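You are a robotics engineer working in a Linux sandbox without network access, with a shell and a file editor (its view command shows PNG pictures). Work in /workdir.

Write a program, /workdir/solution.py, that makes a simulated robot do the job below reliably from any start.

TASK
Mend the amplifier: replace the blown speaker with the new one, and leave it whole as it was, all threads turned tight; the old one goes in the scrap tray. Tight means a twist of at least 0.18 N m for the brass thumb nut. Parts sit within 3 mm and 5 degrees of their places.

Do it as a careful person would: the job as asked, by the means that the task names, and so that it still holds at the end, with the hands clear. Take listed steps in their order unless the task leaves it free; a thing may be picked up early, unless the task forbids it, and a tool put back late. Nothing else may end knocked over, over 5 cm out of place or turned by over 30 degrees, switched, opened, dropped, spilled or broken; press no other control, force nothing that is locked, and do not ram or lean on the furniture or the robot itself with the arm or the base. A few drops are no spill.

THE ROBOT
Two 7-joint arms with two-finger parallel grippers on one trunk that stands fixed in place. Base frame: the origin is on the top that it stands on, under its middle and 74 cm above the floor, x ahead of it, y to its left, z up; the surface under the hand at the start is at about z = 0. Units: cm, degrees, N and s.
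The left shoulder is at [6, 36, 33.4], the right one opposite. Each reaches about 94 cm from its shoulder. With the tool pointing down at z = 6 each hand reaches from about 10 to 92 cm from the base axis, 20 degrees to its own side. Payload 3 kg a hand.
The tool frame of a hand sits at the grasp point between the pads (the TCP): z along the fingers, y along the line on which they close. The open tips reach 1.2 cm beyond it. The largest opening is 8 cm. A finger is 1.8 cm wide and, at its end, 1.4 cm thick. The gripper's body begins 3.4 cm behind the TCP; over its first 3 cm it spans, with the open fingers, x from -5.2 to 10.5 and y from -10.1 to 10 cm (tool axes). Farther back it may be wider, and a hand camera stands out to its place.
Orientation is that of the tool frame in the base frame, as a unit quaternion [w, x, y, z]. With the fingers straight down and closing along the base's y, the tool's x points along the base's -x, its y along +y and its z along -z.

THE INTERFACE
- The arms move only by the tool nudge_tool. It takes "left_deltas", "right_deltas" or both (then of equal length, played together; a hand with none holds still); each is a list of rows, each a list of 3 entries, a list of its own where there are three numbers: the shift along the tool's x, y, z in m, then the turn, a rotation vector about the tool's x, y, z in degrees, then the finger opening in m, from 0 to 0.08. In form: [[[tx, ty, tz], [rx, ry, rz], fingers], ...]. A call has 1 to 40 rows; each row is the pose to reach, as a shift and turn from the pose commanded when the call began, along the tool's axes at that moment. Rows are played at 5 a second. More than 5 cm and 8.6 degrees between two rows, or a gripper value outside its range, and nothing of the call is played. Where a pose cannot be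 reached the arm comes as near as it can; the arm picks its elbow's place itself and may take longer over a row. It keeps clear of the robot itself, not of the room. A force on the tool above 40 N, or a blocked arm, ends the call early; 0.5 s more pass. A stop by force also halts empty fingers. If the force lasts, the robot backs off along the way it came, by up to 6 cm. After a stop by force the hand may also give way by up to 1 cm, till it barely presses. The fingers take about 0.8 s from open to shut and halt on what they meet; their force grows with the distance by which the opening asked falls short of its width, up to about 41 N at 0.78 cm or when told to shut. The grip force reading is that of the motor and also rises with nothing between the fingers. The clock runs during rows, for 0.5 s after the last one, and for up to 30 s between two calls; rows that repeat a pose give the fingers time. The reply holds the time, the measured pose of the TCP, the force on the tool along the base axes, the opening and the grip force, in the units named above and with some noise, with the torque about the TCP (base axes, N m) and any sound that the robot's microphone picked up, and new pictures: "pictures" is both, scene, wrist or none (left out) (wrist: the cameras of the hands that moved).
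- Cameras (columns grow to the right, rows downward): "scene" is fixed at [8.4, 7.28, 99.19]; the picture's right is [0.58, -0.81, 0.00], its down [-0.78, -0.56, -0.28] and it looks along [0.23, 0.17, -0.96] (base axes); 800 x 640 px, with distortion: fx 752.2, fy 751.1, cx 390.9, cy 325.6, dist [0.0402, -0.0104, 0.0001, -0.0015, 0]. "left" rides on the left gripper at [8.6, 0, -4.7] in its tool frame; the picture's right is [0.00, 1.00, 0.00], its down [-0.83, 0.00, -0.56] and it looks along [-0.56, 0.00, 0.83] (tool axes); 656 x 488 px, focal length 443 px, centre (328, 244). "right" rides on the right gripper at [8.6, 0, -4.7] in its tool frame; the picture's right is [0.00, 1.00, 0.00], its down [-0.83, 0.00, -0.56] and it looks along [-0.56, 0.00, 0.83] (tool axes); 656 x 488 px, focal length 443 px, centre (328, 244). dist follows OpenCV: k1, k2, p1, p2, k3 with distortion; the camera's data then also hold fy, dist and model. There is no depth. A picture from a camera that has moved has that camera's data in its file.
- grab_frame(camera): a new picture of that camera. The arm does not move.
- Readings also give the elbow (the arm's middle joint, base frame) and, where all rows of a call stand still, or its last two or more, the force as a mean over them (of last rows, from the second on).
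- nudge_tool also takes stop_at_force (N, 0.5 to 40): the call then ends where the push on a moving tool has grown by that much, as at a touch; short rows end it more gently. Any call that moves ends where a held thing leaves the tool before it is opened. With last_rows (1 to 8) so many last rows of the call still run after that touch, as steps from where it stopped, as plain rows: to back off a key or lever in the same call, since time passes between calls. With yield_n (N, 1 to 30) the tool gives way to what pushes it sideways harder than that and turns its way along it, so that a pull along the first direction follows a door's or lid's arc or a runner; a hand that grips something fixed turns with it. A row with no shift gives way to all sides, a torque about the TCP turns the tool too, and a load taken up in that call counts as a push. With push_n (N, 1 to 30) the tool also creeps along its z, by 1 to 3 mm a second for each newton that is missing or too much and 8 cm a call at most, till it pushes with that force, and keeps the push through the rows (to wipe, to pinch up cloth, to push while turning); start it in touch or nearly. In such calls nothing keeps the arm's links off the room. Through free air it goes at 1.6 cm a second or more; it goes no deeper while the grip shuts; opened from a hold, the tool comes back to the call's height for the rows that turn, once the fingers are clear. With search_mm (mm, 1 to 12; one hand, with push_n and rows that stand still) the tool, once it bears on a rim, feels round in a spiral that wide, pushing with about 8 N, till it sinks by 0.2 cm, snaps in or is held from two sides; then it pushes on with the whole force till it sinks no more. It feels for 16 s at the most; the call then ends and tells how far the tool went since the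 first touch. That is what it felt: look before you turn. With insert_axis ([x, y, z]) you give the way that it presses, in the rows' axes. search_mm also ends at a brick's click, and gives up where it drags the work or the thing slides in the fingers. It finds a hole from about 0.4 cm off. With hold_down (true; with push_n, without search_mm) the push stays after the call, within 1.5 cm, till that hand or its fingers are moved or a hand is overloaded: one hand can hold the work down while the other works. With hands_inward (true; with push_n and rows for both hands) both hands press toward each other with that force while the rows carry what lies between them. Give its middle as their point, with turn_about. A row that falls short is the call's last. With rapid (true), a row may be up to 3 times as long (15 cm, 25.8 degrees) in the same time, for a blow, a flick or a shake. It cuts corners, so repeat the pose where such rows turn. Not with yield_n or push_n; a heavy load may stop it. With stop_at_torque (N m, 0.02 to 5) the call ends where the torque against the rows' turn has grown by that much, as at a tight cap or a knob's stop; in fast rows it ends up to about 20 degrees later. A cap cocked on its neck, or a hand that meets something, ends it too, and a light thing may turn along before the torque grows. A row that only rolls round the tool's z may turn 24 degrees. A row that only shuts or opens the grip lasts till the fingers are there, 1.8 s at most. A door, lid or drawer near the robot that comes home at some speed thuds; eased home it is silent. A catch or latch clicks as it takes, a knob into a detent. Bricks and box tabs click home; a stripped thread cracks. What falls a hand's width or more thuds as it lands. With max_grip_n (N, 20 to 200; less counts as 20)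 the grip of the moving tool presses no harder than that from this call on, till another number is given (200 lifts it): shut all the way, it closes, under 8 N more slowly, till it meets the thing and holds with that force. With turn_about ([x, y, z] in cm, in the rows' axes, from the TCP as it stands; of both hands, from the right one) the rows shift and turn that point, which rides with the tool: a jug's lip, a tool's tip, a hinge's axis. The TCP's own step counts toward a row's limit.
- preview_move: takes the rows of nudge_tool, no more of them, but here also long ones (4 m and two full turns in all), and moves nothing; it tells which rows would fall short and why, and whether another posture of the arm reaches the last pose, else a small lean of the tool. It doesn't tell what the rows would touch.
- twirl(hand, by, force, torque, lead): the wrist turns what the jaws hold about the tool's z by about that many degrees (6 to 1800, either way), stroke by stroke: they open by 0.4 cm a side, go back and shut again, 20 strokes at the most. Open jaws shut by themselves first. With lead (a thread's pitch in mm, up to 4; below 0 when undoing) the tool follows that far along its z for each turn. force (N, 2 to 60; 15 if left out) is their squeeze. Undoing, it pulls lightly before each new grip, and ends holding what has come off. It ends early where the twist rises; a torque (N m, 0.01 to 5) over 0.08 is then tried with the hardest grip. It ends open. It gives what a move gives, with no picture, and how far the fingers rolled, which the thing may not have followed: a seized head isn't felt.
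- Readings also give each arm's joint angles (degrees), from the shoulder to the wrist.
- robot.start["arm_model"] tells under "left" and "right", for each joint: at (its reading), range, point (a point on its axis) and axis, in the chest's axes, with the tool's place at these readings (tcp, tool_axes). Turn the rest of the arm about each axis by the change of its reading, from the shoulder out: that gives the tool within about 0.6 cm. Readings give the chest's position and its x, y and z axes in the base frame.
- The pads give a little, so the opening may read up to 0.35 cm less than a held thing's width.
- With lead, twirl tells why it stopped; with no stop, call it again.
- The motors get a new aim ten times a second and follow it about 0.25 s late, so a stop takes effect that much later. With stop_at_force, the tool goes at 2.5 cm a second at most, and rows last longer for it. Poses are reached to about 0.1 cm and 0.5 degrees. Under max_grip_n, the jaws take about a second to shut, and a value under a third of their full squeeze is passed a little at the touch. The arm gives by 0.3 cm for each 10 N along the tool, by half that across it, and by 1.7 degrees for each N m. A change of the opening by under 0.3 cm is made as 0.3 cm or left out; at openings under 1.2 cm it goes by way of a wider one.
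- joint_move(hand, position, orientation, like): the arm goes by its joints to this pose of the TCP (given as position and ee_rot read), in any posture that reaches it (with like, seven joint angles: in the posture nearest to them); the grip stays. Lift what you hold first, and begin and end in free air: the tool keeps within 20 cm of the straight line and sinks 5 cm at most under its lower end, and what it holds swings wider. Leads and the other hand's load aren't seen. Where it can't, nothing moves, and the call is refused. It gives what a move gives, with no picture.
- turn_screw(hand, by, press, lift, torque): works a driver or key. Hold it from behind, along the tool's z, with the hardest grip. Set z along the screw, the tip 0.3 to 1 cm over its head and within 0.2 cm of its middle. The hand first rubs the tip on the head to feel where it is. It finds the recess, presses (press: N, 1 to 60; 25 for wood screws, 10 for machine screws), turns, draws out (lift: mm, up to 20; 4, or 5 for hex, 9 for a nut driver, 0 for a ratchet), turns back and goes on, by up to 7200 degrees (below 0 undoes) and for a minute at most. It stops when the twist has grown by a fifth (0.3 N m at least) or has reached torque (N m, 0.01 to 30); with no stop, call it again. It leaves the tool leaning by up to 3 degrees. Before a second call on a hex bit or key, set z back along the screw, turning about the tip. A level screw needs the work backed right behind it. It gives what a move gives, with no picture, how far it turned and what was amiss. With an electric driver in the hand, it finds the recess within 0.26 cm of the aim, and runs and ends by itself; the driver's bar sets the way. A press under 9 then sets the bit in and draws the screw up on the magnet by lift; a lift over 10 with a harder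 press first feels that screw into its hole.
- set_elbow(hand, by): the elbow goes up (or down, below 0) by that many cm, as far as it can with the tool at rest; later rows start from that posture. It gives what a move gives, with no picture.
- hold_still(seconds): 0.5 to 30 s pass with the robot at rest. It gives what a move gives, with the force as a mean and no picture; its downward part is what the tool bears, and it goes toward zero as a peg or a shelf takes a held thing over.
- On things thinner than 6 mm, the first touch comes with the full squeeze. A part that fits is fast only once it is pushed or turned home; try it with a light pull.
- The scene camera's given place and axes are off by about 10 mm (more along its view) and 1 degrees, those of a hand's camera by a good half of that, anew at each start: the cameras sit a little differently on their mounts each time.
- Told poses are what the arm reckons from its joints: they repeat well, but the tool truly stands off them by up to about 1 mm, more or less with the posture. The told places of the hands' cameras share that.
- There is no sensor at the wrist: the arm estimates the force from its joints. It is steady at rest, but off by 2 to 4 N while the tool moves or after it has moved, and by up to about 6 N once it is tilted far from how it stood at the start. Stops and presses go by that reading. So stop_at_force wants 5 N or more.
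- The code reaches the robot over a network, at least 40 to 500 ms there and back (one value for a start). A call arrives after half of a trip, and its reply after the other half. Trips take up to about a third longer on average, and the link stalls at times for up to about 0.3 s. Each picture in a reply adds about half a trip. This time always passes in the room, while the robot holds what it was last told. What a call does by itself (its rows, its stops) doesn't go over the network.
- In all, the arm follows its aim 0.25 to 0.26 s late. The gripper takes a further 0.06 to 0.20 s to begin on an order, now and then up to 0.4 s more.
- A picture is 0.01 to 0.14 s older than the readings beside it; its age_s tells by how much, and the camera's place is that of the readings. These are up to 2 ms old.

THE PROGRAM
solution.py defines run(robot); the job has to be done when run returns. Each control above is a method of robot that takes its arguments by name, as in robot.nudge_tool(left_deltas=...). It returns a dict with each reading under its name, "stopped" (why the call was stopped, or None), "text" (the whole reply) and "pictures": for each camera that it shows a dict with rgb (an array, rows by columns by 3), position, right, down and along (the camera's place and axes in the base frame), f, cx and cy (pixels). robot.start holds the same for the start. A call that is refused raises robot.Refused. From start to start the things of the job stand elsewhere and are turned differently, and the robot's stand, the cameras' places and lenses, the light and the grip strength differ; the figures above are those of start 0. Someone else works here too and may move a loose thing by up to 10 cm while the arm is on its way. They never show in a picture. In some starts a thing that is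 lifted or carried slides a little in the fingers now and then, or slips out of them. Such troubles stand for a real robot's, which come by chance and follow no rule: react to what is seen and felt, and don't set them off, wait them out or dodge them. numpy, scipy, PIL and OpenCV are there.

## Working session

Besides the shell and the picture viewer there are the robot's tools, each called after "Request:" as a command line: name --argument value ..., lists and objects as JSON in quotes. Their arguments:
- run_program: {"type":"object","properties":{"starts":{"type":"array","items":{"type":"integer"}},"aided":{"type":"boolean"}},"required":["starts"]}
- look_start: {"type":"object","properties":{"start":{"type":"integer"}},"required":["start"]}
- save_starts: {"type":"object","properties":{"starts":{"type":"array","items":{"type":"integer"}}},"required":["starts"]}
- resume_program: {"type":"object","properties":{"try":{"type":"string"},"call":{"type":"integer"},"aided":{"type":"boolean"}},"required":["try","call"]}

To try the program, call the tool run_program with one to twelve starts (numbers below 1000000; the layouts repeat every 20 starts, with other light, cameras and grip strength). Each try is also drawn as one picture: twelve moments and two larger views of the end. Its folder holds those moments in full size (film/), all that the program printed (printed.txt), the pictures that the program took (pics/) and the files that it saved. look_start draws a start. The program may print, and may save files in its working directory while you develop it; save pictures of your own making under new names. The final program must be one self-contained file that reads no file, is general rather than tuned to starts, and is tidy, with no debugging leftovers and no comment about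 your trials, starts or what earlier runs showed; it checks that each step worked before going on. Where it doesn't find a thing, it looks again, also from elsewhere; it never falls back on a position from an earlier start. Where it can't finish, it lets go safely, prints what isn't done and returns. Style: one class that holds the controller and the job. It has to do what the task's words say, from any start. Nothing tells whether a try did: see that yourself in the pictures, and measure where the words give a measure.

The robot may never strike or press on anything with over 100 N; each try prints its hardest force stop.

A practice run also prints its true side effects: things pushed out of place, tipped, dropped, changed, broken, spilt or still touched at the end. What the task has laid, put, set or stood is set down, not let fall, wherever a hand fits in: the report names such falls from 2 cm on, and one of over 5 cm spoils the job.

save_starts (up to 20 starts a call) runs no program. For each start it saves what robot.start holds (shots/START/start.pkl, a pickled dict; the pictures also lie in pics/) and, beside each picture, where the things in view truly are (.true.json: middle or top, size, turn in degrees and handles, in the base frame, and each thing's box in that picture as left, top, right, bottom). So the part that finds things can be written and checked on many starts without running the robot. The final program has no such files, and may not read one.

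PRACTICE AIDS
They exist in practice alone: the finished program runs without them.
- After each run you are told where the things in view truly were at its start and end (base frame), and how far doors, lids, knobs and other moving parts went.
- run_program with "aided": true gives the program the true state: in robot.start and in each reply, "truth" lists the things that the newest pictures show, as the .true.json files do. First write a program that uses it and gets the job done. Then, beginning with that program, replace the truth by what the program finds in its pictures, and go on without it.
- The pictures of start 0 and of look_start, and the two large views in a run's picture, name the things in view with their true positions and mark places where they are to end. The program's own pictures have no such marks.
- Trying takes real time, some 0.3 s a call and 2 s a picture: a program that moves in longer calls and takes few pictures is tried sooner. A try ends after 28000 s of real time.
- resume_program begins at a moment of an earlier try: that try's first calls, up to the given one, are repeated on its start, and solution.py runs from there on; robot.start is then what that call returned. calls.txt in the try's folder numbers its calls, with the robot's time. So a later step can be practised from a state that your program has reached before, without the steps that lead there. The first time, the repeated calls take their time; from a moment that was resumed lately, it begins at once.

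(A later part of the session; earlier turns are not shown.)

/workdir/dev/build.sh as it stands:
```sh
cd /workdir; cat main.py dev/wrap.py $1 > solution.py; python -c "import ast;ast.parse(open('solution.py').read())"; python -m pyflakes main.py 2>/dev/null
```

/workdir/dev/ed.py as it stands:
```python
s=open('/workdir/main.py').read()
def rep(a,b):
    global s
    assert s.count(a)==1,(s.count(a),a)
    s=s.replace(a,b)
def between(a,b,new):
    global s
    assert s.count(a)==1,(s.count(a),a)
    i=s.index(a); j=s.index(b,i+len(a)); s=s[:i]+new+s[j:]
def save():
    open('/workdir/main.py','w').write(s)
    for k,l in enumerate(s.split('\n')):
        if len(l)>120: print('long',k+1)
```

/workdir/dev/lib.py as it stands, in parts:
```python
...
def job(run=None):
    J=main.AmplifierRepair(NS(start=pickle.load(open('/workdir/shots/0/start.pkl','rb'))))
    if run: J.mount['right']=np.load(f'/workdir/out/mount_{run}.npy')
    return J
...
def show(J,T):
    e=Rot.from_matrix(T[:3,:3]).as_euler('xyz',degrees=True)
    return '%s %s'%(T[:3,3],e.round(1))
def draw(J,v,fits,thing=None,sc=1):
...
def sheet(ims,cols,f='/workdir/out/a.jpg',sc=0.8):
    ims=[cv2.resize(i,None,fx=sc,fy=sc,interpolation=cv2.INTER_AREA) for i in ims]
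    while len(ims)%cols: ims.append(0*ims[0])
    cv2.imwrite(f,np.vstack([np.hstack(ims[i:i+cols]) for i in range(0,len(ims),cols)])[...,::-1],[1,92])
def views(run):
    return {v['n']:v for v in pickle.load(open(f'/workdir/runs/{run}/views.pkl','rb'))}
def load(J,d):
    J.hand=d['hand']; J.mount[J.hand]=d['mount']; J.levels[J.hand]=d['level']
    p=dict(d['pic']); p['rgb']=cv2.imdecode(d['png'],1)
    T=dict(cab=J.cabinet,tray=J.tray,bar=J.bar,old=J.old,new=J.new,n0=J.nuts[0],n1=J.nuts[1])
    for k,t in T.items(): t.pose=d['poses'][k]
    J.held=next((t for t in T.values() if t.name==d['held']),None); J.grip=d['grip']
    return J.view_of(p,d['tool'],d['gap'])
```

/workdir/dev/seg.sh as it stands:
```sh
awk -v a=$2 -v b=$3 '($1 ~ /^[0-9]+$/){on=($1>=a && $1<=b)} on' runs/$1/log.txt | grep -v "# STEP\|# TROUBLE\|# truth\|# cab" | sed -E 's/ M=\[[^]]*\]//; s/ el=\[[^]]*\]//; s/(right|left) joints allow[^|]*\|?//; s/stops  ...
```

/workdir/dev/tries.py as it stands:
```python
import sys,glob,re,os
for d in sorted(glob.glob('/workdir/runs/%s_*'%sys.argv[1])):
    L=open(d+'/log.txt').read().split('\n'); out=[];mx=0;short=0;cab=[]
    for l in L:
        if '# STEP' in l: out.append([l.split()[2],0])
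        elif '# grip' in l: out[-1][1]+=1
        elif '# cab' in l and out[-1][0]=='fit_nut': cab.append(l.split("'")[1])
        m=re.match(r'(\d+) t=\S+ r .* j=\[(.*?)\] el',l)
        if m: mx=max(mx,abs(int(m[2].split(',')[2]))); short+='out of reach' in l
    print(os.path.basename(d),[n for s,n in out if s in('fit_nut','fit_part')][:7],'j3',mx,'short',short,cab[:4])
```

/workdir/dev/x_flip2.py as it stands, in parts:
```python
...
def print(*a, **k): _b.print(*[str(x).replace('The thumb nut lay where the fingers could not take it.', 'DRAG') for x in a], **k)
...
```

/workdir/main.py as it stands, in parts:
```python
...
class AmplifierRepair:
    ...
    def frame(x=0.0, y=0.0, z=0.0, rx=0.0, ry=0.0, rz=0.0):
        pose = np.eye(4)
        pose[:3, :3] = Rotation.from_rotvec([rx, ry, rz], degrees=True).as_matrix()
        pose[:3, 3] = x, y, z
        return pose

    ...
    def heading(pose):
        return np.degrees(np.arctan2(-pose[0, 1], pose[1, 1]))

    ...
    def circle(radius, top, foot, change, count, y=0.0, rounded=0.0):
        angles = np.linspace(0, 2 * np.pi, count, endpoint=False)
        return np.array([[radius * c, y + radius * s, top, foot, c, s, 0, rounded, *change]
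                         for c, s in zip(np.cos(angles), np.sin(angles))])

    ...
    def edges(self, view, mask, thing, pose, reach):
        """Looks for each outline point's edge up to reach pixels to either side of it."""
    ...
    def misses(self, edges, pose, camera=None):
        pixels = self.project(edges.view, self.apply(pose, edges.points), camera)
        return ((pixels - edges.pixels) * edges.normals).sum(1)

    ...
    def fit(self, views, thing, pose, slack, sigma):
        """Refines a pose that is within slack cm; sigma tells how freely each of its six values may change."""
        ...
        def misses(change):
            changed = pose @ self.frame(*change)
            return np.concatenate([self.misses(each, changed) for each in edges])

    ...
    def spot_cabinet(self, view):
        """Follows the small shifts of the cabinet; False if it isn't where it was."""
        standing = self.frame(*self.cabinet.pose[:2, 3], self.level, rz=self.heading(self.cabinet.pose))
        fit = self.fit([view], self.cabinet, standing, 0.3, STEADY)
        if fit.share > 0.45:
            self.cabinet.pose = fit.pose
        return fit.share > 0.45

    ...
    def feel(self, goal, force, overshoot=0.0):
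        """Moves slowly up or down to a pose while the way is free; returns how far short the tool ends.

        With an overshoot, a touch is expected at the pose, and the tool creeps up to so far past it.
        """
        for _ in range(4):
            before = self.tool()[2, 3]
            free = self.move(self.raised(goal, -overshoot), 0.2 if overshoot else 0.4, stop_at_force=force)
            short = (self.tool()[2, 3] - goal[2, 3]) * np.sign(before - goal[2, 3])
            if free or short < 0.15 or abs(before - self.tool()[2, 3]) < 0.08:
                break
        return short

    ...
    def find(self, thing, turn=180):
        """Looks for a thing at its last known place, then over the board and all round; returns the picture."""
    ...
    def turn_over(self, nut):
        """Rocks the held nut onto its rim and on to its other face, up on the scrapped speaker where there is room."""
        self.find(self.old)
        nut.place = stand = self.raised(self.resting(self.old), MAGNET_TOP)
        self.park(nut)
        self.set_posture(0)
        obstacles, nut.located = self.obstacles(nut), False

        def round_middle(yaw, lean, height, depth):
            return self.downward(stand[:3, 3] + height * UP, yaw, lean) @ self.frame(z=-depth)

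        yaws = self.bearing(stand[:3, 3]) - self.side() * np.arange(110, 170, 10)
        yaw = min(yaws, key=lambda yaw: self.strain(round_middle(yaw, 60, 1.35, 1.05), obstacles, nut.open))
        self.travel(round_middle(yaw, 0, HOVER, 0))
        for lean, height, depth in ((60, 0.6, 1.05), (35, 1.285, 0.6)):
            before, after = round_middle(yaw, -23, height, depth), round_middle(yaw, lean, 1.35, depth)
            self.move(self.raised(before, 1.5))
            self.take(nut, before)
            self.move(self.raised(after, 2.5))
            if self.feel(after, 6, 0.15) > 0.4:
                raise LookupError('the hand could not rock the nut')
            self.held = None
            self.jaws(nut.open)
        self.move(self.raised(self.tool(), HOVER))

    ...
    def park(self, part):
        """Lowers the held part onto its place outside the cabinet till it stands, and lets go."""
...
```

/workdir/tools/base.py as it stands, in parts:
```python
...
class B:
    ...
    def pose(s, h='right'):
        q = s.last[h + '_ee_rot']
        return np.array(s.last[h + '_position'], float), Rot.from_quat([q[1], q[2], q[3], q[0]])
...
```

Request:
run_program --starts '[102,47,48,49,50,51,52,53]' --aided true

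```text
start 102: the program ran to its end; ended at 887 s after 397 calls; force stops 0; side effects: none; picture: runs/046_start102/film.png
truly, at the start (base frame, cm): new speaker middle [33.7, 50.0, 3.4], turned -79.0 degrees; clamp bar middle [30.0, 19.0, 7.6], turned -90.0 degrees; brass thumb nut middle [30.0, 25.8, 8.6], turned -90.0 degrees; brass thumb nut middle [30.0, 12.2, 8.6], turned -90.0 degrees; blown speaker middle [30.4, 19.0, 4.6], turned -90.0 degrees; scrap tray top [37.0, -3.2, 1.3], turned -90.0 degrees; speaker change leaflet middle [60.4, 19.4, 13.3], turned -90.0 degrees; practice amplifier cabinet middle [32.7, 19.0, 4.9], turned -90.0 degrees; amplifier work board middle [32.0, 19.0, 0.5], turned -90.0 degrees; scrap tray middle [37.0, -3.2, 2.0], turned -90.0 degrees; blue pedal lead middle [31.4, 65.3, 0.4]; blue patch plug middle [20.5, 63.2, 0.7], turned -90.0 degrees; blue patch plug middle [20.5, 67.4, 0.7], turned -90.0 degrees; red pedal lead middle [31.4, 73.7, 0.4]; red patch plug middle [20.5, 71.6, 0.7], turned -90.0 degrees
truly, at the end (base frame, cm): new speaker middle [30.5, 18.8, 4.6], turned -90.0 degrees; clamp bar middle [29.9, 18.9, 7.6], turned -90.0 degrees; brass thumb nut middle [30.0, 12.0, 8.6], turned -7.0 degrees; blown speaker middle [37.7, -3.3, 3.8], turned -91.0 degrees; scrap tray top [37.0, -3.2, 1.3], turned -90.0 degrees; blue pedal lead middle [31.4, 65.3, 0.4]; yellow pedal lead middle [31.4, -27.3, 0.4]; green pedal lead middle [31.4, -35.7, 0.4]; red pedal lead middle [31.4, 73.7, 0.4]; blue patch plug middle [20.5, 63.2, 0.7], turned -90.0 degrees; yellow patch plug middle [20.5, -25.2, 0.7], turned -90.0 degrees; scrap tray middle [37.0, -3.2, 2.0], turned -90.0 degrees; blue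 patch plug middle [20.5, 67.4, 0.7], turned -90.0 degrees; yellow patch plug middle [20.5, -29.4, 0.7], turned -90.0 degrees; red patch plug middle [20.5, 71.6, 0.7], turned -90.0 degrees; green patch plug middle [20.5, -33.6, 0.7], turned -90.0 degrees
The amplifier is mended.
cpu 42

start 47: the program ran to its end; ended at 983 s after 478 calls; force stops 0; side effects: none; picture: runs/046_start47/film.png
truly, at the start (base frame, cm): new speaker middle [36.3, 45.4, 3.4], turned 180.0 degrees; clamp bar middle [30.0, 19.0, 7.6], turned -90.0 degrees; brass thumb nut middle [30.0, 25.8, 8.6], turned -90.0 degrees; brass thumb nut middle [30.0, 12.2, 8.6], turned -90.0 degrees; blown speaker middle [30.4, 19.0, 4.6], turned -90.0 degrees; scrap tray top [37.0, -3.2, 1.3], turned -90.0 degrees; speaker change leaflet middle [60.5, 20.7, 13.3], turned -93.0 degrees; scrap tray middle [37.0, -3.2, 2.0], turned -90.0 degrees; practice amplifier cabinet middle [32.6, 19.0, 4.9], turned -90.0 degrees; blue pedal lead middle [31.4, 65.3, 0.4]; amplifier work board middle [32.0, 19.0, 0.5], turned -90.0 degrees; drum pad set volume knob middle [81.1, -7.0, 8.4], turned to 0.0 degrees (shut 0.0, open 270.0); red pedal lead middle [31.4, 73.7, 0.4]
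truly, at the end (base frame, cm): new speaker middle [30.1, 19.1, 4.6], turned -90.0 degrees; clamp bar middle [29.7, 19.1, 7.6], turned -90.0 degrees; brass thumb nut middle [29.7, 25.8, 8.6], turned -119.0 degrees; brass thumb nut middle [29.7, 12.2, 8.6], turned -19.0 degrees; blown speaker middle [37.4, -3.1, 3.8], turned -90.0 degrees; scrap tray top [36.9, -3.2, 1.3], turned -90.0 degrees; yellow pedal lead middle [31.4, -27.3, 0.4]; blue pedal lead middle [31.4, 65.3, 0.4]; red pedal lead middle [31.4, 73.7, 0.4]; scrap tray middle [36.9, -3.2, 2.0], turned -90.0 degrees
truly, parts that move: drum pad set volume knob turns from 0 (shut) to 270 (open) degrees: 0 at the start, 0 to 0 on the way, 0 at the end
215: The new speaker is not where it was.
The amplifier is mended.
cpu 46

start 48: the program ran to its end; ended at 803 s after 406 calls; force stops 0; side effects: none; picture: runs/046_start48/film.png
truly, at the start (base frame, cm): new speaker middle [41.7, 40.9, 3.4], turned -175.0 degrees; clamp bar middle [30.0, 19.0, 7.6], turned -90.0 degrees; brass thumb nut middle [30.0, 25.8, 8.6], turned -90.0 degrees; brass thumb nut middle [30.0, 12.2, 8.6], turned -90.0 degrees; blown speaker middle [30.4, 19.0, 4.6], turned -90.0 degrees; scrap tray top [37.0, -3.2, 1.3], turned -90.0 degrees; scrap tray middle [37.0, -3.2, 2.0], turned -90.0 degrees; speaker change leaflet middle [60.2, 20.4, 13.3], turned -90.0 degrees; practice amplifier cabinet middle [32.6, 19.0, 4.9], turned -90.0 degrees; amplifier work board middle [32.0, 19.0, 0.5], turned -90.0 degrees; blue patch plug middle [20.5, 63.2, 0.7], turned -90.0 degrees; blue pedal lead middle [31.4, 65.3, 0.4]; drum pad set volume knob middle [81.1, -7.0, 8.4], turned to 0.0 degrees (shut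 0.0, open 270.0); red pedal lead middle [31.4, 73.7, 0.4]; yellow pedal lead middle [31.4, -27.3, 0.4]
truly, at the end (base frame, cm): new speaker middle [30.4, 18.9, 4.6], turned -90.0 degrees; clamp bar middle [30.0, 18.8, 7.6], turned -90.0 degrees; brass thumb nut middle [30.0, 25.6, 8.6], turned -101.0 degrees; brass thumb nut middle [30.0, 12.0, 8.6], turned -92.0 degrees; blown speaker middle [37.4, -3.1, 3.8], turned -90.0 degrees; scrap tray top [37.0, -3.2, 1.3], turned -90.0 degrees; yellow pedal lead middle [31.4, -27.3, 0.4]; blue pedal lead middle [31.4, 65.3, 0.4]; red pedal lead middle [31.4, 73.7, 0.4]; yellow patch plug middle [20.5, -25.2, 0.7], turned -90.0 degrees; blue patch plug middle [20.5, 63.2, 0.7], turned -90.0 degrees; scrap tray middle [37.0, -3.2, 2.0], turned -90.0 degrees; yellow patch plug middle [20.5, -29.4, 0.7], turned -90.0 degrees; blue patch plug middle [20.5, 67.4, 0.7], turned -90.0 degrees; green patch plug middle [20.5, -33.6, 0.7], turned -90.0 degrees; red patch plug middle [20.5, 71.6, 0.7], turned -90.0 degrees
truly, parts that move: drum pad set volume knob turns from 0 (shut) to 270 (open) degrees: 0 at the start, 0 to 0 on the way, 0 at the end
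76: The thumb nut slipped out of the fingers.
196: The new speaker slipped out of the fingers.
The amplifier is mended.
cpu 37

start 49: the program ran to its end; ended at 958 s after 413 calls; force stops 0; side effects: none; picture: runs/046_start49/film.png
truly, at the start (base frame, cm): new speaker middle [41.6, 47.3, 3.4], turned -98.0 degrees; clamp bar middle [30.0, 19.0, 7.6], turned -90.0 degrees; brass thumb nut middle [30.0, 25.8, 8.6], turned -90.0 degrees; brass thumb nut middle [30.0, 12.2, 8.6], turned -90.0 degrees; blown speaker middle [30.4, 19.0, 4.6], turned -90.0 degrees; scrap tray top [37.0, -3.2, 1.3], turned -90.0 degrees; speaker change leaflet middle [59.8, 20.3, 13.3], turned -89.0 degrees; blue pedal lead middle [31.4, 65.3, 0.4]; practice amplifier cabinet middle [32.7, 19.0, 4.9], turned -90.0 degrees; scrap tray middle [37.0, -3.2, 2.0], turned -90.0 degrees; drum pad set volume knob middle [81.1, -7.0, 8.4], turned to 0.0 degrees (shut 0.0, open 270.0); amplifier work board middle [32.0, 19.0, 0.5], turned -90.0 degrees
truly, at the end (base frame, cm): new speaker middle [30.4, 18.8, 4.6], turned -90.0 degrees; clamp bar middle [30.1, 18.9, 7.6], turned -90.0 degrees; brass thumb nut middle [30.0, 25.6, 8.6], turned -112.0 degrees; brass thumb nut middle [30.0, 12.0, 8.6], turned -5.0 degrees; blown speaker middle [37.7, -3.3, 3.8], turned -91.0 degrees; scrap tray top [37.0, -3.2, 1.3], turned -90.0 degrees; yellow pedal lead middle [31.4, -27.3, 0.4]; blue pedal lead middle [31.4, 65.3, 0.4]; green pedal lead middle [31.4, -35.7, 0.4]; yellow patch plug middle [20.5, -25.2, 0.7], turned -90.0 degrees; blue patch plug middle [20.5, 63.2, 0.7], turned -90.0 degrees; scrap tray middle [37.0, -3.2, 2.0], turned -90.0 degrees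; yellow patch plug middle [20.5, -29.4, 0.7], turned -90.0 degrees; green patch plug middle [20.5, -33.6, 0.7], turned -90.0 degrees; green patch plug middle [20.5, -37.8, 0.7], turned -90.0 degrees
truly, parts that move: drum pad set volume knob turns from 0 (shut) to 270 (open) degrees: 0 at the start, 0 to 0 on the way, 0 at the end
The amplifier is mended.
cpu 40

start 50: the program ran to its end; ended at 921 s after 479 calls; force stops 0; side effects: none; picture: runs/046_start50/film.png
truly, at the start (base frame, cm): new speaker middle [35.3, 45.3, 3.4], turned -116.0 degrees; clamp bar middle [30.0, 19.0, 7.6], turned -90.0 degrees; brass thumb nut middle [30.0, 25.8, 8.6], turned -90.0 degrees; brass thumb nut middle [30.0, 12.2, 8.6], turned -90.0 degrees; blown speaker middle [30.4, 19.0, 4.6], turned -90.0 degrees; scrap tray top [37.0, -3.2, 1.3], turned -90.0 degrees; speaker change leaflet middle [61.0, 21.7, 13.3], turned -90.0 degrees; drum pad set volume knob middle [81.1, -7.0, 8.4], turned to 0.0 degrees (shut 0.0, open 270.0); scrap tray middle [37.0, -3.2, 2.0], turned -90.0 degrees; practice amplifier cabinet middle [32.7, 19.0, 4.9], turned -90.0 degrees; amplifier work board middle [32.0, 19.0, 0.5], turned -90.0 degrees; drum pad set power switch middle [80.6, -22.0, 9.0], turned to -0.0 degrees (shut 0.0, open 36.0); blue pedal lead middle [31.4, 65.3, 0.4]
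truly, at the end (base frame, cm): new speaker middle [30.1, 18.8, 4.6], turned -90.0 degrees; clamp bar middle [29.7, 18.9, 7.6], turned -90.0 degrees; brass thumb nut middle [29.7, 25.6, 8.6], turned -167.0 degrees; brass thumb nut middle [29.8, 12.0, 8.6], turned 4.0 degrees; blown speaker middle [37.6, -3.2, 3.8], turned -90.0 degrees; scrap tray top [37.0, -3.2, 1.3], turned -90.0 degrees; yellow pedal lead middle [31.4, -27.3, 0.4]; blue pedal lead middle [31.4, 65.3, 0.4]; red pedal lead middle [31.4, 73.7, 0.4]; scrap tray middle [37.0, -3.2, 2.0], turned -90.0 degrees
truly, parts that move: drum pad set volume knob turns from 0 (shut) to 270 (open) degrees: 0 at the start, 0 to 0 on the way, 0 at the end; drum pad set power switch turns from 0 (shut) to 36 (open) degrees: -0 at the start, -0 to -0 on the way, -0 at the end
74: The thumb nut slipped out of the fingers.
249: The clamp bar slipped out of the fingers.
289: The nut has slid in the fingers.
The amplifier is mended.
cpu 49

start 51: the program ran to its end; ended at 805 s after 392 calls; force stops 0; side effects: none; picture: runs/046_start51/film.png
truly, at the start (base frame, cm): new speaker middle [30.0, 42.1, 3.4], turned 152.0 degrees; clamp bar middle [30.0, 19.0, 7.6], turned -90.0 degrees; brass thumb nut middle [30.0, 25.8, 8.6], turned -90.0 degrees; brass thumb nut middle [30.0, 12.2, 8.6], turned -90.0 degrees; blown speaker middle [30.4, 19.0, 4.6], turned -90.0 degrees; scrap tray top [37.0, -3.2, 1.3], turned -90.0 degrees; blue pedal lead middle [31.4, 65.3, 0.4]; red pedal lead middle [31.4, 73.7, 0.4]; speaker change leaflet middle [60.0, 18.3, 13.3], turned -94.0 degrees; scrap tray middle [37.0, -3.2, 2.0], turned -90.0 degrees; practice amplifier cabinet middle [32.6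, 19.0, 4.9], turned -90.0 degrees; amplifier work board middle [32.0, 19.0, 0.5], turned -90.0 degrees; drum pad set volume knob middle [81.1, -7.0, 8.4], turned to 0.0 degrees (shut 0.0, open 270.0)
truly, at the end (base frame, cm): new speaker middle [30.3, 19.2, 4.6], turned -89.0 degrees; clamp bar middle [29.9, 19.2, 7.6], turned -90.0 degrees; brass thumb nut middle [29.9, 25.9, 8.6], turned 144.0 degrees; brass thumb nut middle [29.9, 12.3, 8.6], turned -7.0 degrees; blown speaker middle [37.7, -3.2, 3.8], turned -99.0 degrees; scrap tray top [37.0, -3.1, 1.3], turned -90.0 degrees; yellow pedal lead middle [31.4, -27.3, 0.4]; green pedal lead middle [31.4, -35.7, 0.4]; scrap tray middle [37.0, -3.1, 2.0], turned -90.0 degrees; yellow patch plug middle [20.5, -25.2, 0.7], turned -90.0 degrees; yellow patch plug middle [20.5, -29.4, 0.7], turned -90.0 degrees; green patch plug middle [20.5, -33.6, 0.7], turned -90.0 degrees; green patch plug middle [20.5, -37.8, 0.7], turned -90.0 degrees
truly, parts that move: drum pad set volume knob turns from 0 (shut) to 270 (open) degrees: 0 at the start, 0 to 0 on the way, 0 at the end
The amplifier is mended.
cpu 37

start 52: the program ran to its end; ended at 876 s after 424 calls; force stops 0; side effects: none; picture: runs/046_start52/film.png
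truly, at the start (base frame, cm): new speaker middle [30.4, 45.4, 3.4], turned 156.0 degrees; clamp bar middle [30.0, 19.0, 7.6], turned -90.0 degrees; brass thumb nut middle [30.0, 25.8, 8.6], turned -90.0 degrees; brass thumb nut middle [30.0, 12.2, 8.6], turned -90.0 degrees; blown speaker middle [30.4, 19.0, 4.6], turned -90.0 degrees; scrap tray top [37.0, -3.2, 1.3], turned -90.0 degrees; speaker change leaflet middle [59.7, 16.6, 13.3], turned -91.0 degrees; scrap tray middle [37.0, -3.2, 2.0], turned -90.0 degrees; practice amplifier cabinet middle [32.7, 19.0, 4.9], turned -90.0 degrees; amplifier work board middle [32.0, 19.0, 0.5], turned -90.0 degrees
truly, at the end (base frame, cm): new speaker middle [30.5, 19.0, 4.6], turned -90.0 degrees; clamp bar middle [30.0, 19.1, 7.6], turned -91.0 degrees; brass thumb nut middle [30.0, 25.8, 8.6], turned 142.0 degrees; brass thumb nut middle [30.0, 12.2, 8.6], turned -3.0 degrees; blown speaker middle [37.8, -3.2, 3.8], turned -90.0 degrees; scrap tray top [37.0, -3.2, 1.3], turned -90.0 degrees; yellow pedal lead middle [31.4, -27.3, 0.4]; green pedal lead middle [31.4, -35.7, 0.4]; yellow patch plug middle [20.5, -25.2, 0.7], turned -90.0 degrees; scrap tray middle [37.0, -3.2, 2.0], turned -90.0 degrees; yellow patch plug middle [20.5, -29.4, 0.7], turned -90.0 degrees; green patch plug middle [20.5, -33.6, 0.7], turned -90.0 degrees; green patch plug middle [20.5, -37.8, 0.7], turned -90.0 degrees
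The amplifier is mended.
cpu 46

start 53: the program ran to its end; ended at 896 s after 425 calls; force stops 1, the hardest at 40 N; side effects: none; picture: runs/046_start53/film.png
truly, at the start (base frame, cm): new speaker middle [25.7, 40.1, 3.4], turned 144.0 degrees; clamp bar middle [30.0, 19.0, 7.6], turned -90.0 degrees; brass thumb nut middle [30.0, 25.8, 8.6], turned -90.0 degrees; brass thumb nut middle [30.0, 12.2, 8.6], turned -90.0 degrees; blown speaker middle [30.4, 19.0, 4.6], turned -90.0 degrees; scrap tray top [37.0, -3.2, 1.3], turned -90.0 degrees; drum pad set volume knob middle [81.1, -7.0, 8.4], turned to 0.0 degrees (shut 0.0, open 270.0); speaker change leaflet middle [60.2, 22.0, 13.3], turned -91.0 degrees; blue pedal lead middle [31.4, 65.3, 0.4]; practice amplifier cabinet middle [32.6, 19.0, 4.9], turned -90.0 degrees; amplifier work board middle [32.0, 19.0, 0.5], turned -90.0 degrees; drum pad set power switch middle [80.6, -22.0, 9.0], turned to -0.0 degrees (shut 0.0, open 36.0); drum pad set middle [93.0, -3.0, 4.8], turned -90.0 degrees; snare pad middle [95.0, 12.0, 8.5], slid to -0.0 (shut 0.0, open 0.3); scrap tray middle [37.0, -3.2, 2.0], turned -90.0 degrees; tom pad middle [98.5, -4.5, 8.5], slid to -0.0 (shut 0.0, open 0.3)
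truly, at the end (base frame, cm): new speaker middle [30.3, 18.8, 4.6], turned -89.0 degrees; clamp bar middle [29.8, 18.7, 7.6], turned -90.0 degrees; brass thumb nut middle [29.8, 25.5, 8.6], turned -152.0 degrees; brass thumb nut middle [29.8, 11.9, 8.6], turned 9.0 degrees; blown speaker middle [37.6, -3.1, 3.8], turned -89.0 degrees; scrap tray top [37.0, -3.2, 1.3], turned -90.0 degrees; yellow pedal lead middle [31.4, -27.3, 0.4]; blue pedal lead middle [31.4, 65.3, 0.4]; green pedal lead middle [31.4, -35.7, 0.4]; yellow patch plug middle [20.5, -25.2, 0.7], turned -90.0 degrees; scrap tray middle [37.0, -3.2, 2.0], turned -90.0 degrees; yellow patch plug middle [20.5, -29.4, 0.7], turned -90.0 degrees
truly, parts that move: drum pad set volume knob turns from 0 (shut) to 270 (open) degrees: 0 at the start, 0 to 0 on the way, 0 at the end; drum pad set power switch turns from 0 (shut) to 36 (open) degrees: -0 at the start, -0 to -0 on the way, -0 at the end; snare pad slides from 0 (shut) to 3 (open) mm: -0 at the start, -0 to -0 on the way, -0 at the end; tom pad slides from 0 (shut) to 3 (open) mm: -0 at the start, -0 to -0 on the way, -0 at the end
The amplifier is mended.
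cpu 37
```

```bash
cd /workdir; python dev/tries.py 046; grep -n "exceed\|above 40\|stopped in row" runs/046_start53/log.txt | grep -v "as much as was asked\|torque" | cut -c1-420; cp main.py dev/main_v10.py
```

```text
046_start102 [2, 1, 1, 1] j3 108 short 0 ['0.48/48', '0.57/49']
046_start47 [1, 2, 1, 1, 1] j3 111 short 0 ['0.51/41', '0.46/38']
046_start48 [0, 1, 1, 1, 1] j3 111 short 0 ['0.52/41', '0.49/39']
046_start49 [1, 1, 1, 1] j3 108 short 0 ['0.46/45', '0.46/42']
046_start50 [2, 0, 1, 2, 1, 1] j3 115 short 0 ['0.57/47', '0.54/47', '0.62/49']
046_start51 [2, 1, 1, 1] j3 124 short 1 ['0.46/44', '0.54/46']
046_start52 [2, 1, 1, 1] j3 114 short 0 ['0.59/54', '0.77/58']
046_start53 [2, 1, 2, 2] j3 109 short 0 ['0.42/43', '0.40/42', '0.54/46', '0.54/45']
201:150 t=342.1 r nudge n=8 {'stop_at_force': 7} p=[19.8, -0.83, 2.4] F=[1.3, -1.4, -0.2] M=[0.25, 0.06, 0.06] gap=2.11 g=40.5 j=[47, 20, 13, 155, -39, 7, 8] el=[17, -21, 60] right joints allow a turn about the tool's z of: [190.0, -240.0] | stops so far: 1, the hardest at 40 N | stopped in row 7 (right hand): the force on the tool passed its limit at 40 N (the readings are from after the stop); the commanded pose is
```

```bash
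cd /workdir; sh dev/seg.sh 046_start53 146 153 170; n=$(grep -m1 "STEP fit_nut" runs/046_start53/log.txt | awk '{print $NF}'); sh dev/seg.sh 046_start53 $((n+6)) $((n+22)) 150; cat dev/t_show.py
```

```text
146 n=14 {} p=[19.9, -0.87, 11.75] F=[1.0, -2.0, 0.6] gap=2.11 g=40.2 j=[31, -2, 39, 160, 4, 21, -24] 
147 n=15 {'saf': 12} p=[19.89, -1.01, 5.84] F=[0.8, -1.5, 1.7] gap=2.11 g=40.1 j=[37, 12, 25, 158, -28, 11, -1] 
148 n=1 {'pictures': 'wrist'} p=[19.89, -1.0, 5.85] F=[1.0, -1.2, 1.7] gap=2.11 g=39.9 j=[37, 12, 25, 158, -28, 11, -1] 
   # grip clamp bar [0.08 0.01 1.49][ 0.3  0.2 90.1] ['0.76/38', '0.78/40', '0.76/38', '0.58/36']
149 n=7 {'saf': 7} p=[19.81, -0.95, 3.41] F=[1.5, -1.0, 1.8] gap=2.11 g=40.4 j=[44, 18, 16, 156, -36, 8, 5] 
150 n=8 {'saf': 7} p=[19.8, -0.83, 2.4] F=[1.3, -1.4, -0.2] gap=2.11 g=40.5 j=[47, 20, 13, 155, -39, 7, 8]   stopped in row 7 :  passed its limit at 40 N (the readings ar
151 n=1 {} p=[19.79, -0.83, 2.39] F=[1.4, -1.2, 0.3] gap=3.31 g=0.0 j=[47, 20, 13, 155, -39, 7, 8]  
152 n=5 {} p=[19.84, -0.9, 8.35] F=[-0.2, -2.1, -0.6] gap=3.31 g=0.1 j=[30, 7, 35, 160, -15, 15, -11]  
153 n=1 {'pictures': 'wrist'} p=[19.83, -0.87, 8.35] F=[0.1, -2.2, -0.5] gap=3.31 g=0.0 j=[30, 7, 35, 160, -15, 15, -11]  
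   # spot clamp bar True [19.76 -0.84  0.92][ 0.2 -0.  -0. ] ['0.91/95']
246 n=7 {'saf': 14} p=[23.69, -8.06, 5.2] F=[0.7, -0.8, -0.3] gap=2.48 g=38.2 j=[42, 9, 11, 166, -18, 6, 21]  
247 n=3 {} p=[23.67, -8.03, 11.67] F=[0.9, -2.0, -1.3] gap=2.48 g=37.9 j=[37, -9, 24, 168, 10, 20, 1]  
248 n=23 {} p=[29.97, 25.6, 11.63] F=[0.7, -2.8, -0.6] gap=2.48 g=38.2 j=[49, 37, 22, 101, -19, 45, -103]  
249 n=1 {'pictures': 'wrist'} p=[29.87, 25.55, 11.63] F=[1.9, -2.7, -0.7] gap=2.48 g=38.0 j=[49, 37, 22, 101, -19, 45, -103]  
   # grip thumb nut [-0.05  0.01  1.39][   0.1    0.2 -150.1] ['1.00/34', '0.97/34', '0.94/35', '0.56/32']
250 n=3 {} p=[29.9, 25.5, 20.07] F=[1.1, -2.6, 0.5] gap=2.48 g=37.8 j=[46, 30, 26, 100, -16, 54, -105]  
251 n=7 {} p=[32.6, 17.21, 26.35] F=[-0.2, -0.5, 1.5] gap=2.48 g=38.3 j=[51, 14, 18, 111, -25, 60, -68]  
252 n=1 {'pictures': 'wrist'} p=[32.6, 17.24, 26.35] F=[-0.2, -0.7, 1.3] gap=2.48 g=37.9 j=[51, 14, 18, 111, -25, 60, -68]  
   # spot cabinet True [29.81 18.78  0.92][ 0.1  0.1 -0. ] ['1.00/184']
253 n=7 {} p=[29.97, 25.58, 11.67] F=[-0.3, -0.9, 0.7] gap=2.48 g=37.8 j=[48, 38, 24, 101, -21, 45, -103]  
254 n=1 {'pictures': 'wrist'} p=[29.97, 25.58, 11.62] F=[-0.8, -1.0, 0.6] gap=2.48 g=37.6 j=[48, 38, 24, 101, -21, 45, -102]  
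   # grip thumb nut [-0.05 -0.01  1.4 ][   0.2    0.3 -150.1] ['0.97/33', '0.97/33', '0.91/34', '0.68/31']
255 n=1 {} p=[29.83, 25.56, 11.31] F=[-0.3, -1.0, -0.1] gap=2.48 g=38.3 j=[48, 38, 24, 101, -21, 45, -102]  
256 n=3 {} p=[29.87, 25.49, 10.74] F=[-0.6, -1.8, 0.4] gap=2.48 g=38.0 j=[48, 38, 23, 101, -21, 44, -102]  
257 n=6 {} p=[29.85, 25.58, 10.12] F=[-0.1, -3.0, 3.5] gap=2.48 g=38.3 j=[48, 39, 23, 101, -22, 44, -102]  
258 n=10 {} p=[29.73, 25.57, 10.01] F=[-1.2, -3.8, 4.6] gap=2.48 g=37.3 j=[74, 37, -6, 101, 5, 42, 62]  
259 n=2 {} p=[29.73, 25.57, 10.01] F=[-1.5, -0.8, -1.9] gap=2.48 g=37.5 j=[73, 37, -4, 102, 4, 42, 63]  
260 n=2 {} p=[29.73, 25.57, 10.01] F=[-1.0, 0.1, -3.8] gap=2.48 g=38.3 j=[73, 37, -4, 102, 4, 42, 63]  
261 n=2 {} p=[29.73, 25.57, 10.01] F=[-0.7, 1.1, -6.0] gap=2.48 g=38.2 j=[73, 37, -4, 102, 4, 42, 63]  
262 n=1 {} p=[29.73, 25.57, 10.01] F=[-2.7, -3.9, 4.1] gap=2.48 g=37.9 j=[73, 37, -4, 101, 4, 42, 63]  
from lib import *
V=views(sys.argv[1]); J=job(); ims=[]
for n in map(int,sys.argv[2:]):
    ims.append(cv2.imdecode(V[n]['png'],1)); print(n,[(t['name'][:7],t['centre'],t['yaw'],t['tilt']) for t in V[n]['truth'] or [] if t['name'][:5] in ('clamp','brass') and 'centre' in t])
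sheet(ims,2,sc=0.9)
```

```bash
cd /workdir/dev; cat > t_cab.py <<'E'
from lib import *
ims=[]
for run in sys.argv[1:]:
    J=job(); V=views(run)
    ns=[n for n in V if V[n]['held']=='thumb nut' and V[n]['tool'][1,3]>10 and V[n]['tool'][2,3]<14]
    for n in (ns[0],ns[-1]):
        v=load(J,V[n]); standing = J.frame(*J.cabinet.pose[:2, 3], J.level, rz=J.heading(J.cabinet.pose))
        f=J.fit([v],J.cabinet,standing,0.3,main.STEADY); e=f.edges[0]; m=J.misses(e,f.pose)
        print(run,n,round(f.share,2),e.seen,len(m),len(J.cabinet.outline),show(J,f.pose),np.sort(abs(m))[::4])
        im=draw(J,v,[(J.cabinet,f.pose)],J.cabinet)
        for p,k in zip(e.pixels,m): cv2.circle(im,tuple(int(x) for x in p),5,(0,255,0) if abs(k)<1.5 else (255,0,0),1)
        ims.append(im)
sheet(ims,2,sc=0.9)
E
python t_cab.py 046_start53 046_start49
```

```text
046_start53 249 0.42 43 35 216 [29.73 18.77  0.94] [-0.  0.  0.] [0.01 0.04 0.1  0.13 0.18 0.22 0.39 1.57 2.09]
046_start53 295 0.56 45 37 216 [29.85 18.73  0.94] [ 0.  -0.  -0.1] [0.01 0.04 0.07 0.1  0.17 0.2  0.29 0.35 1.16 1.46]
046_start49 235 0.48 45 39 216 [30.   18.89  0.88] [-0.1 -0.   0.5] [0.01 0.04 0.08 0.12 0.19 0.24 0.27 0.34 1.72 2.38]
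046_start49 268 0.48 42 36 216 [29.88 18.9   0.89] [ 0.  -0.   0.4] [0.   0.01 0.07 0.16 0.29 0.32 0.43 1.25 1.59]
```

View /workdir/out/a.jpg

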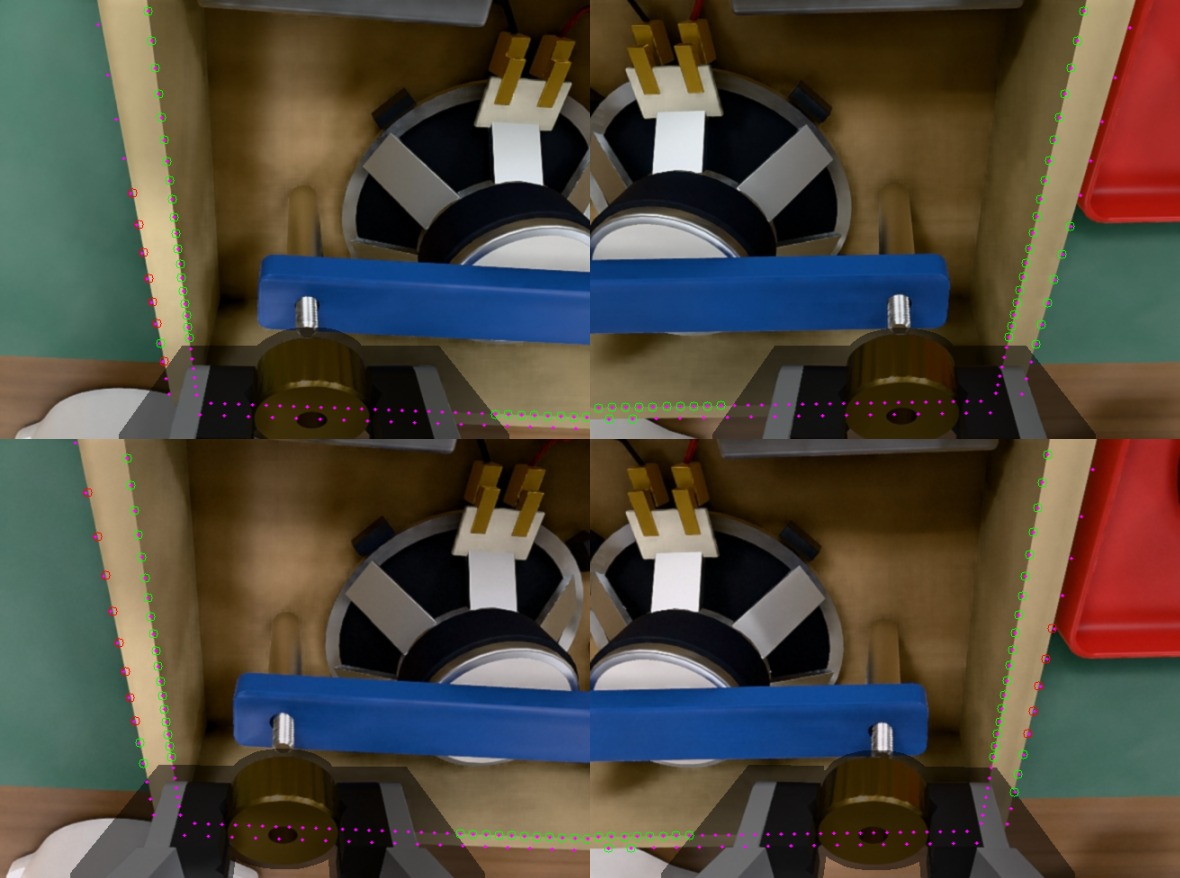

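```bash
cd /workdir/dev; cat > edit7.py <<'E'
from ed import *
rep('''        if fit.share > 0.45:
            self.cabinet.pose = fit.pose
        return fit.share > 0.45''','''        if fit.share > 0.35:
            self.cabinet.pose = fit.pose
        return fit.share > 0.35''')
rep("0.2 if overshoot else 0.4","0.14 if overshoot else 0.4")
rep('''        self.park(nut)
        raise LookupError('the nut did not find its stud')''','''        self.park(nut)
        self.find(self.cabinet)
        raise LookupError('the nut did not find its stud')''')
save()
E
python edit7.py; cd ..; sh dev/build.sh
```

```text
(no output)
```

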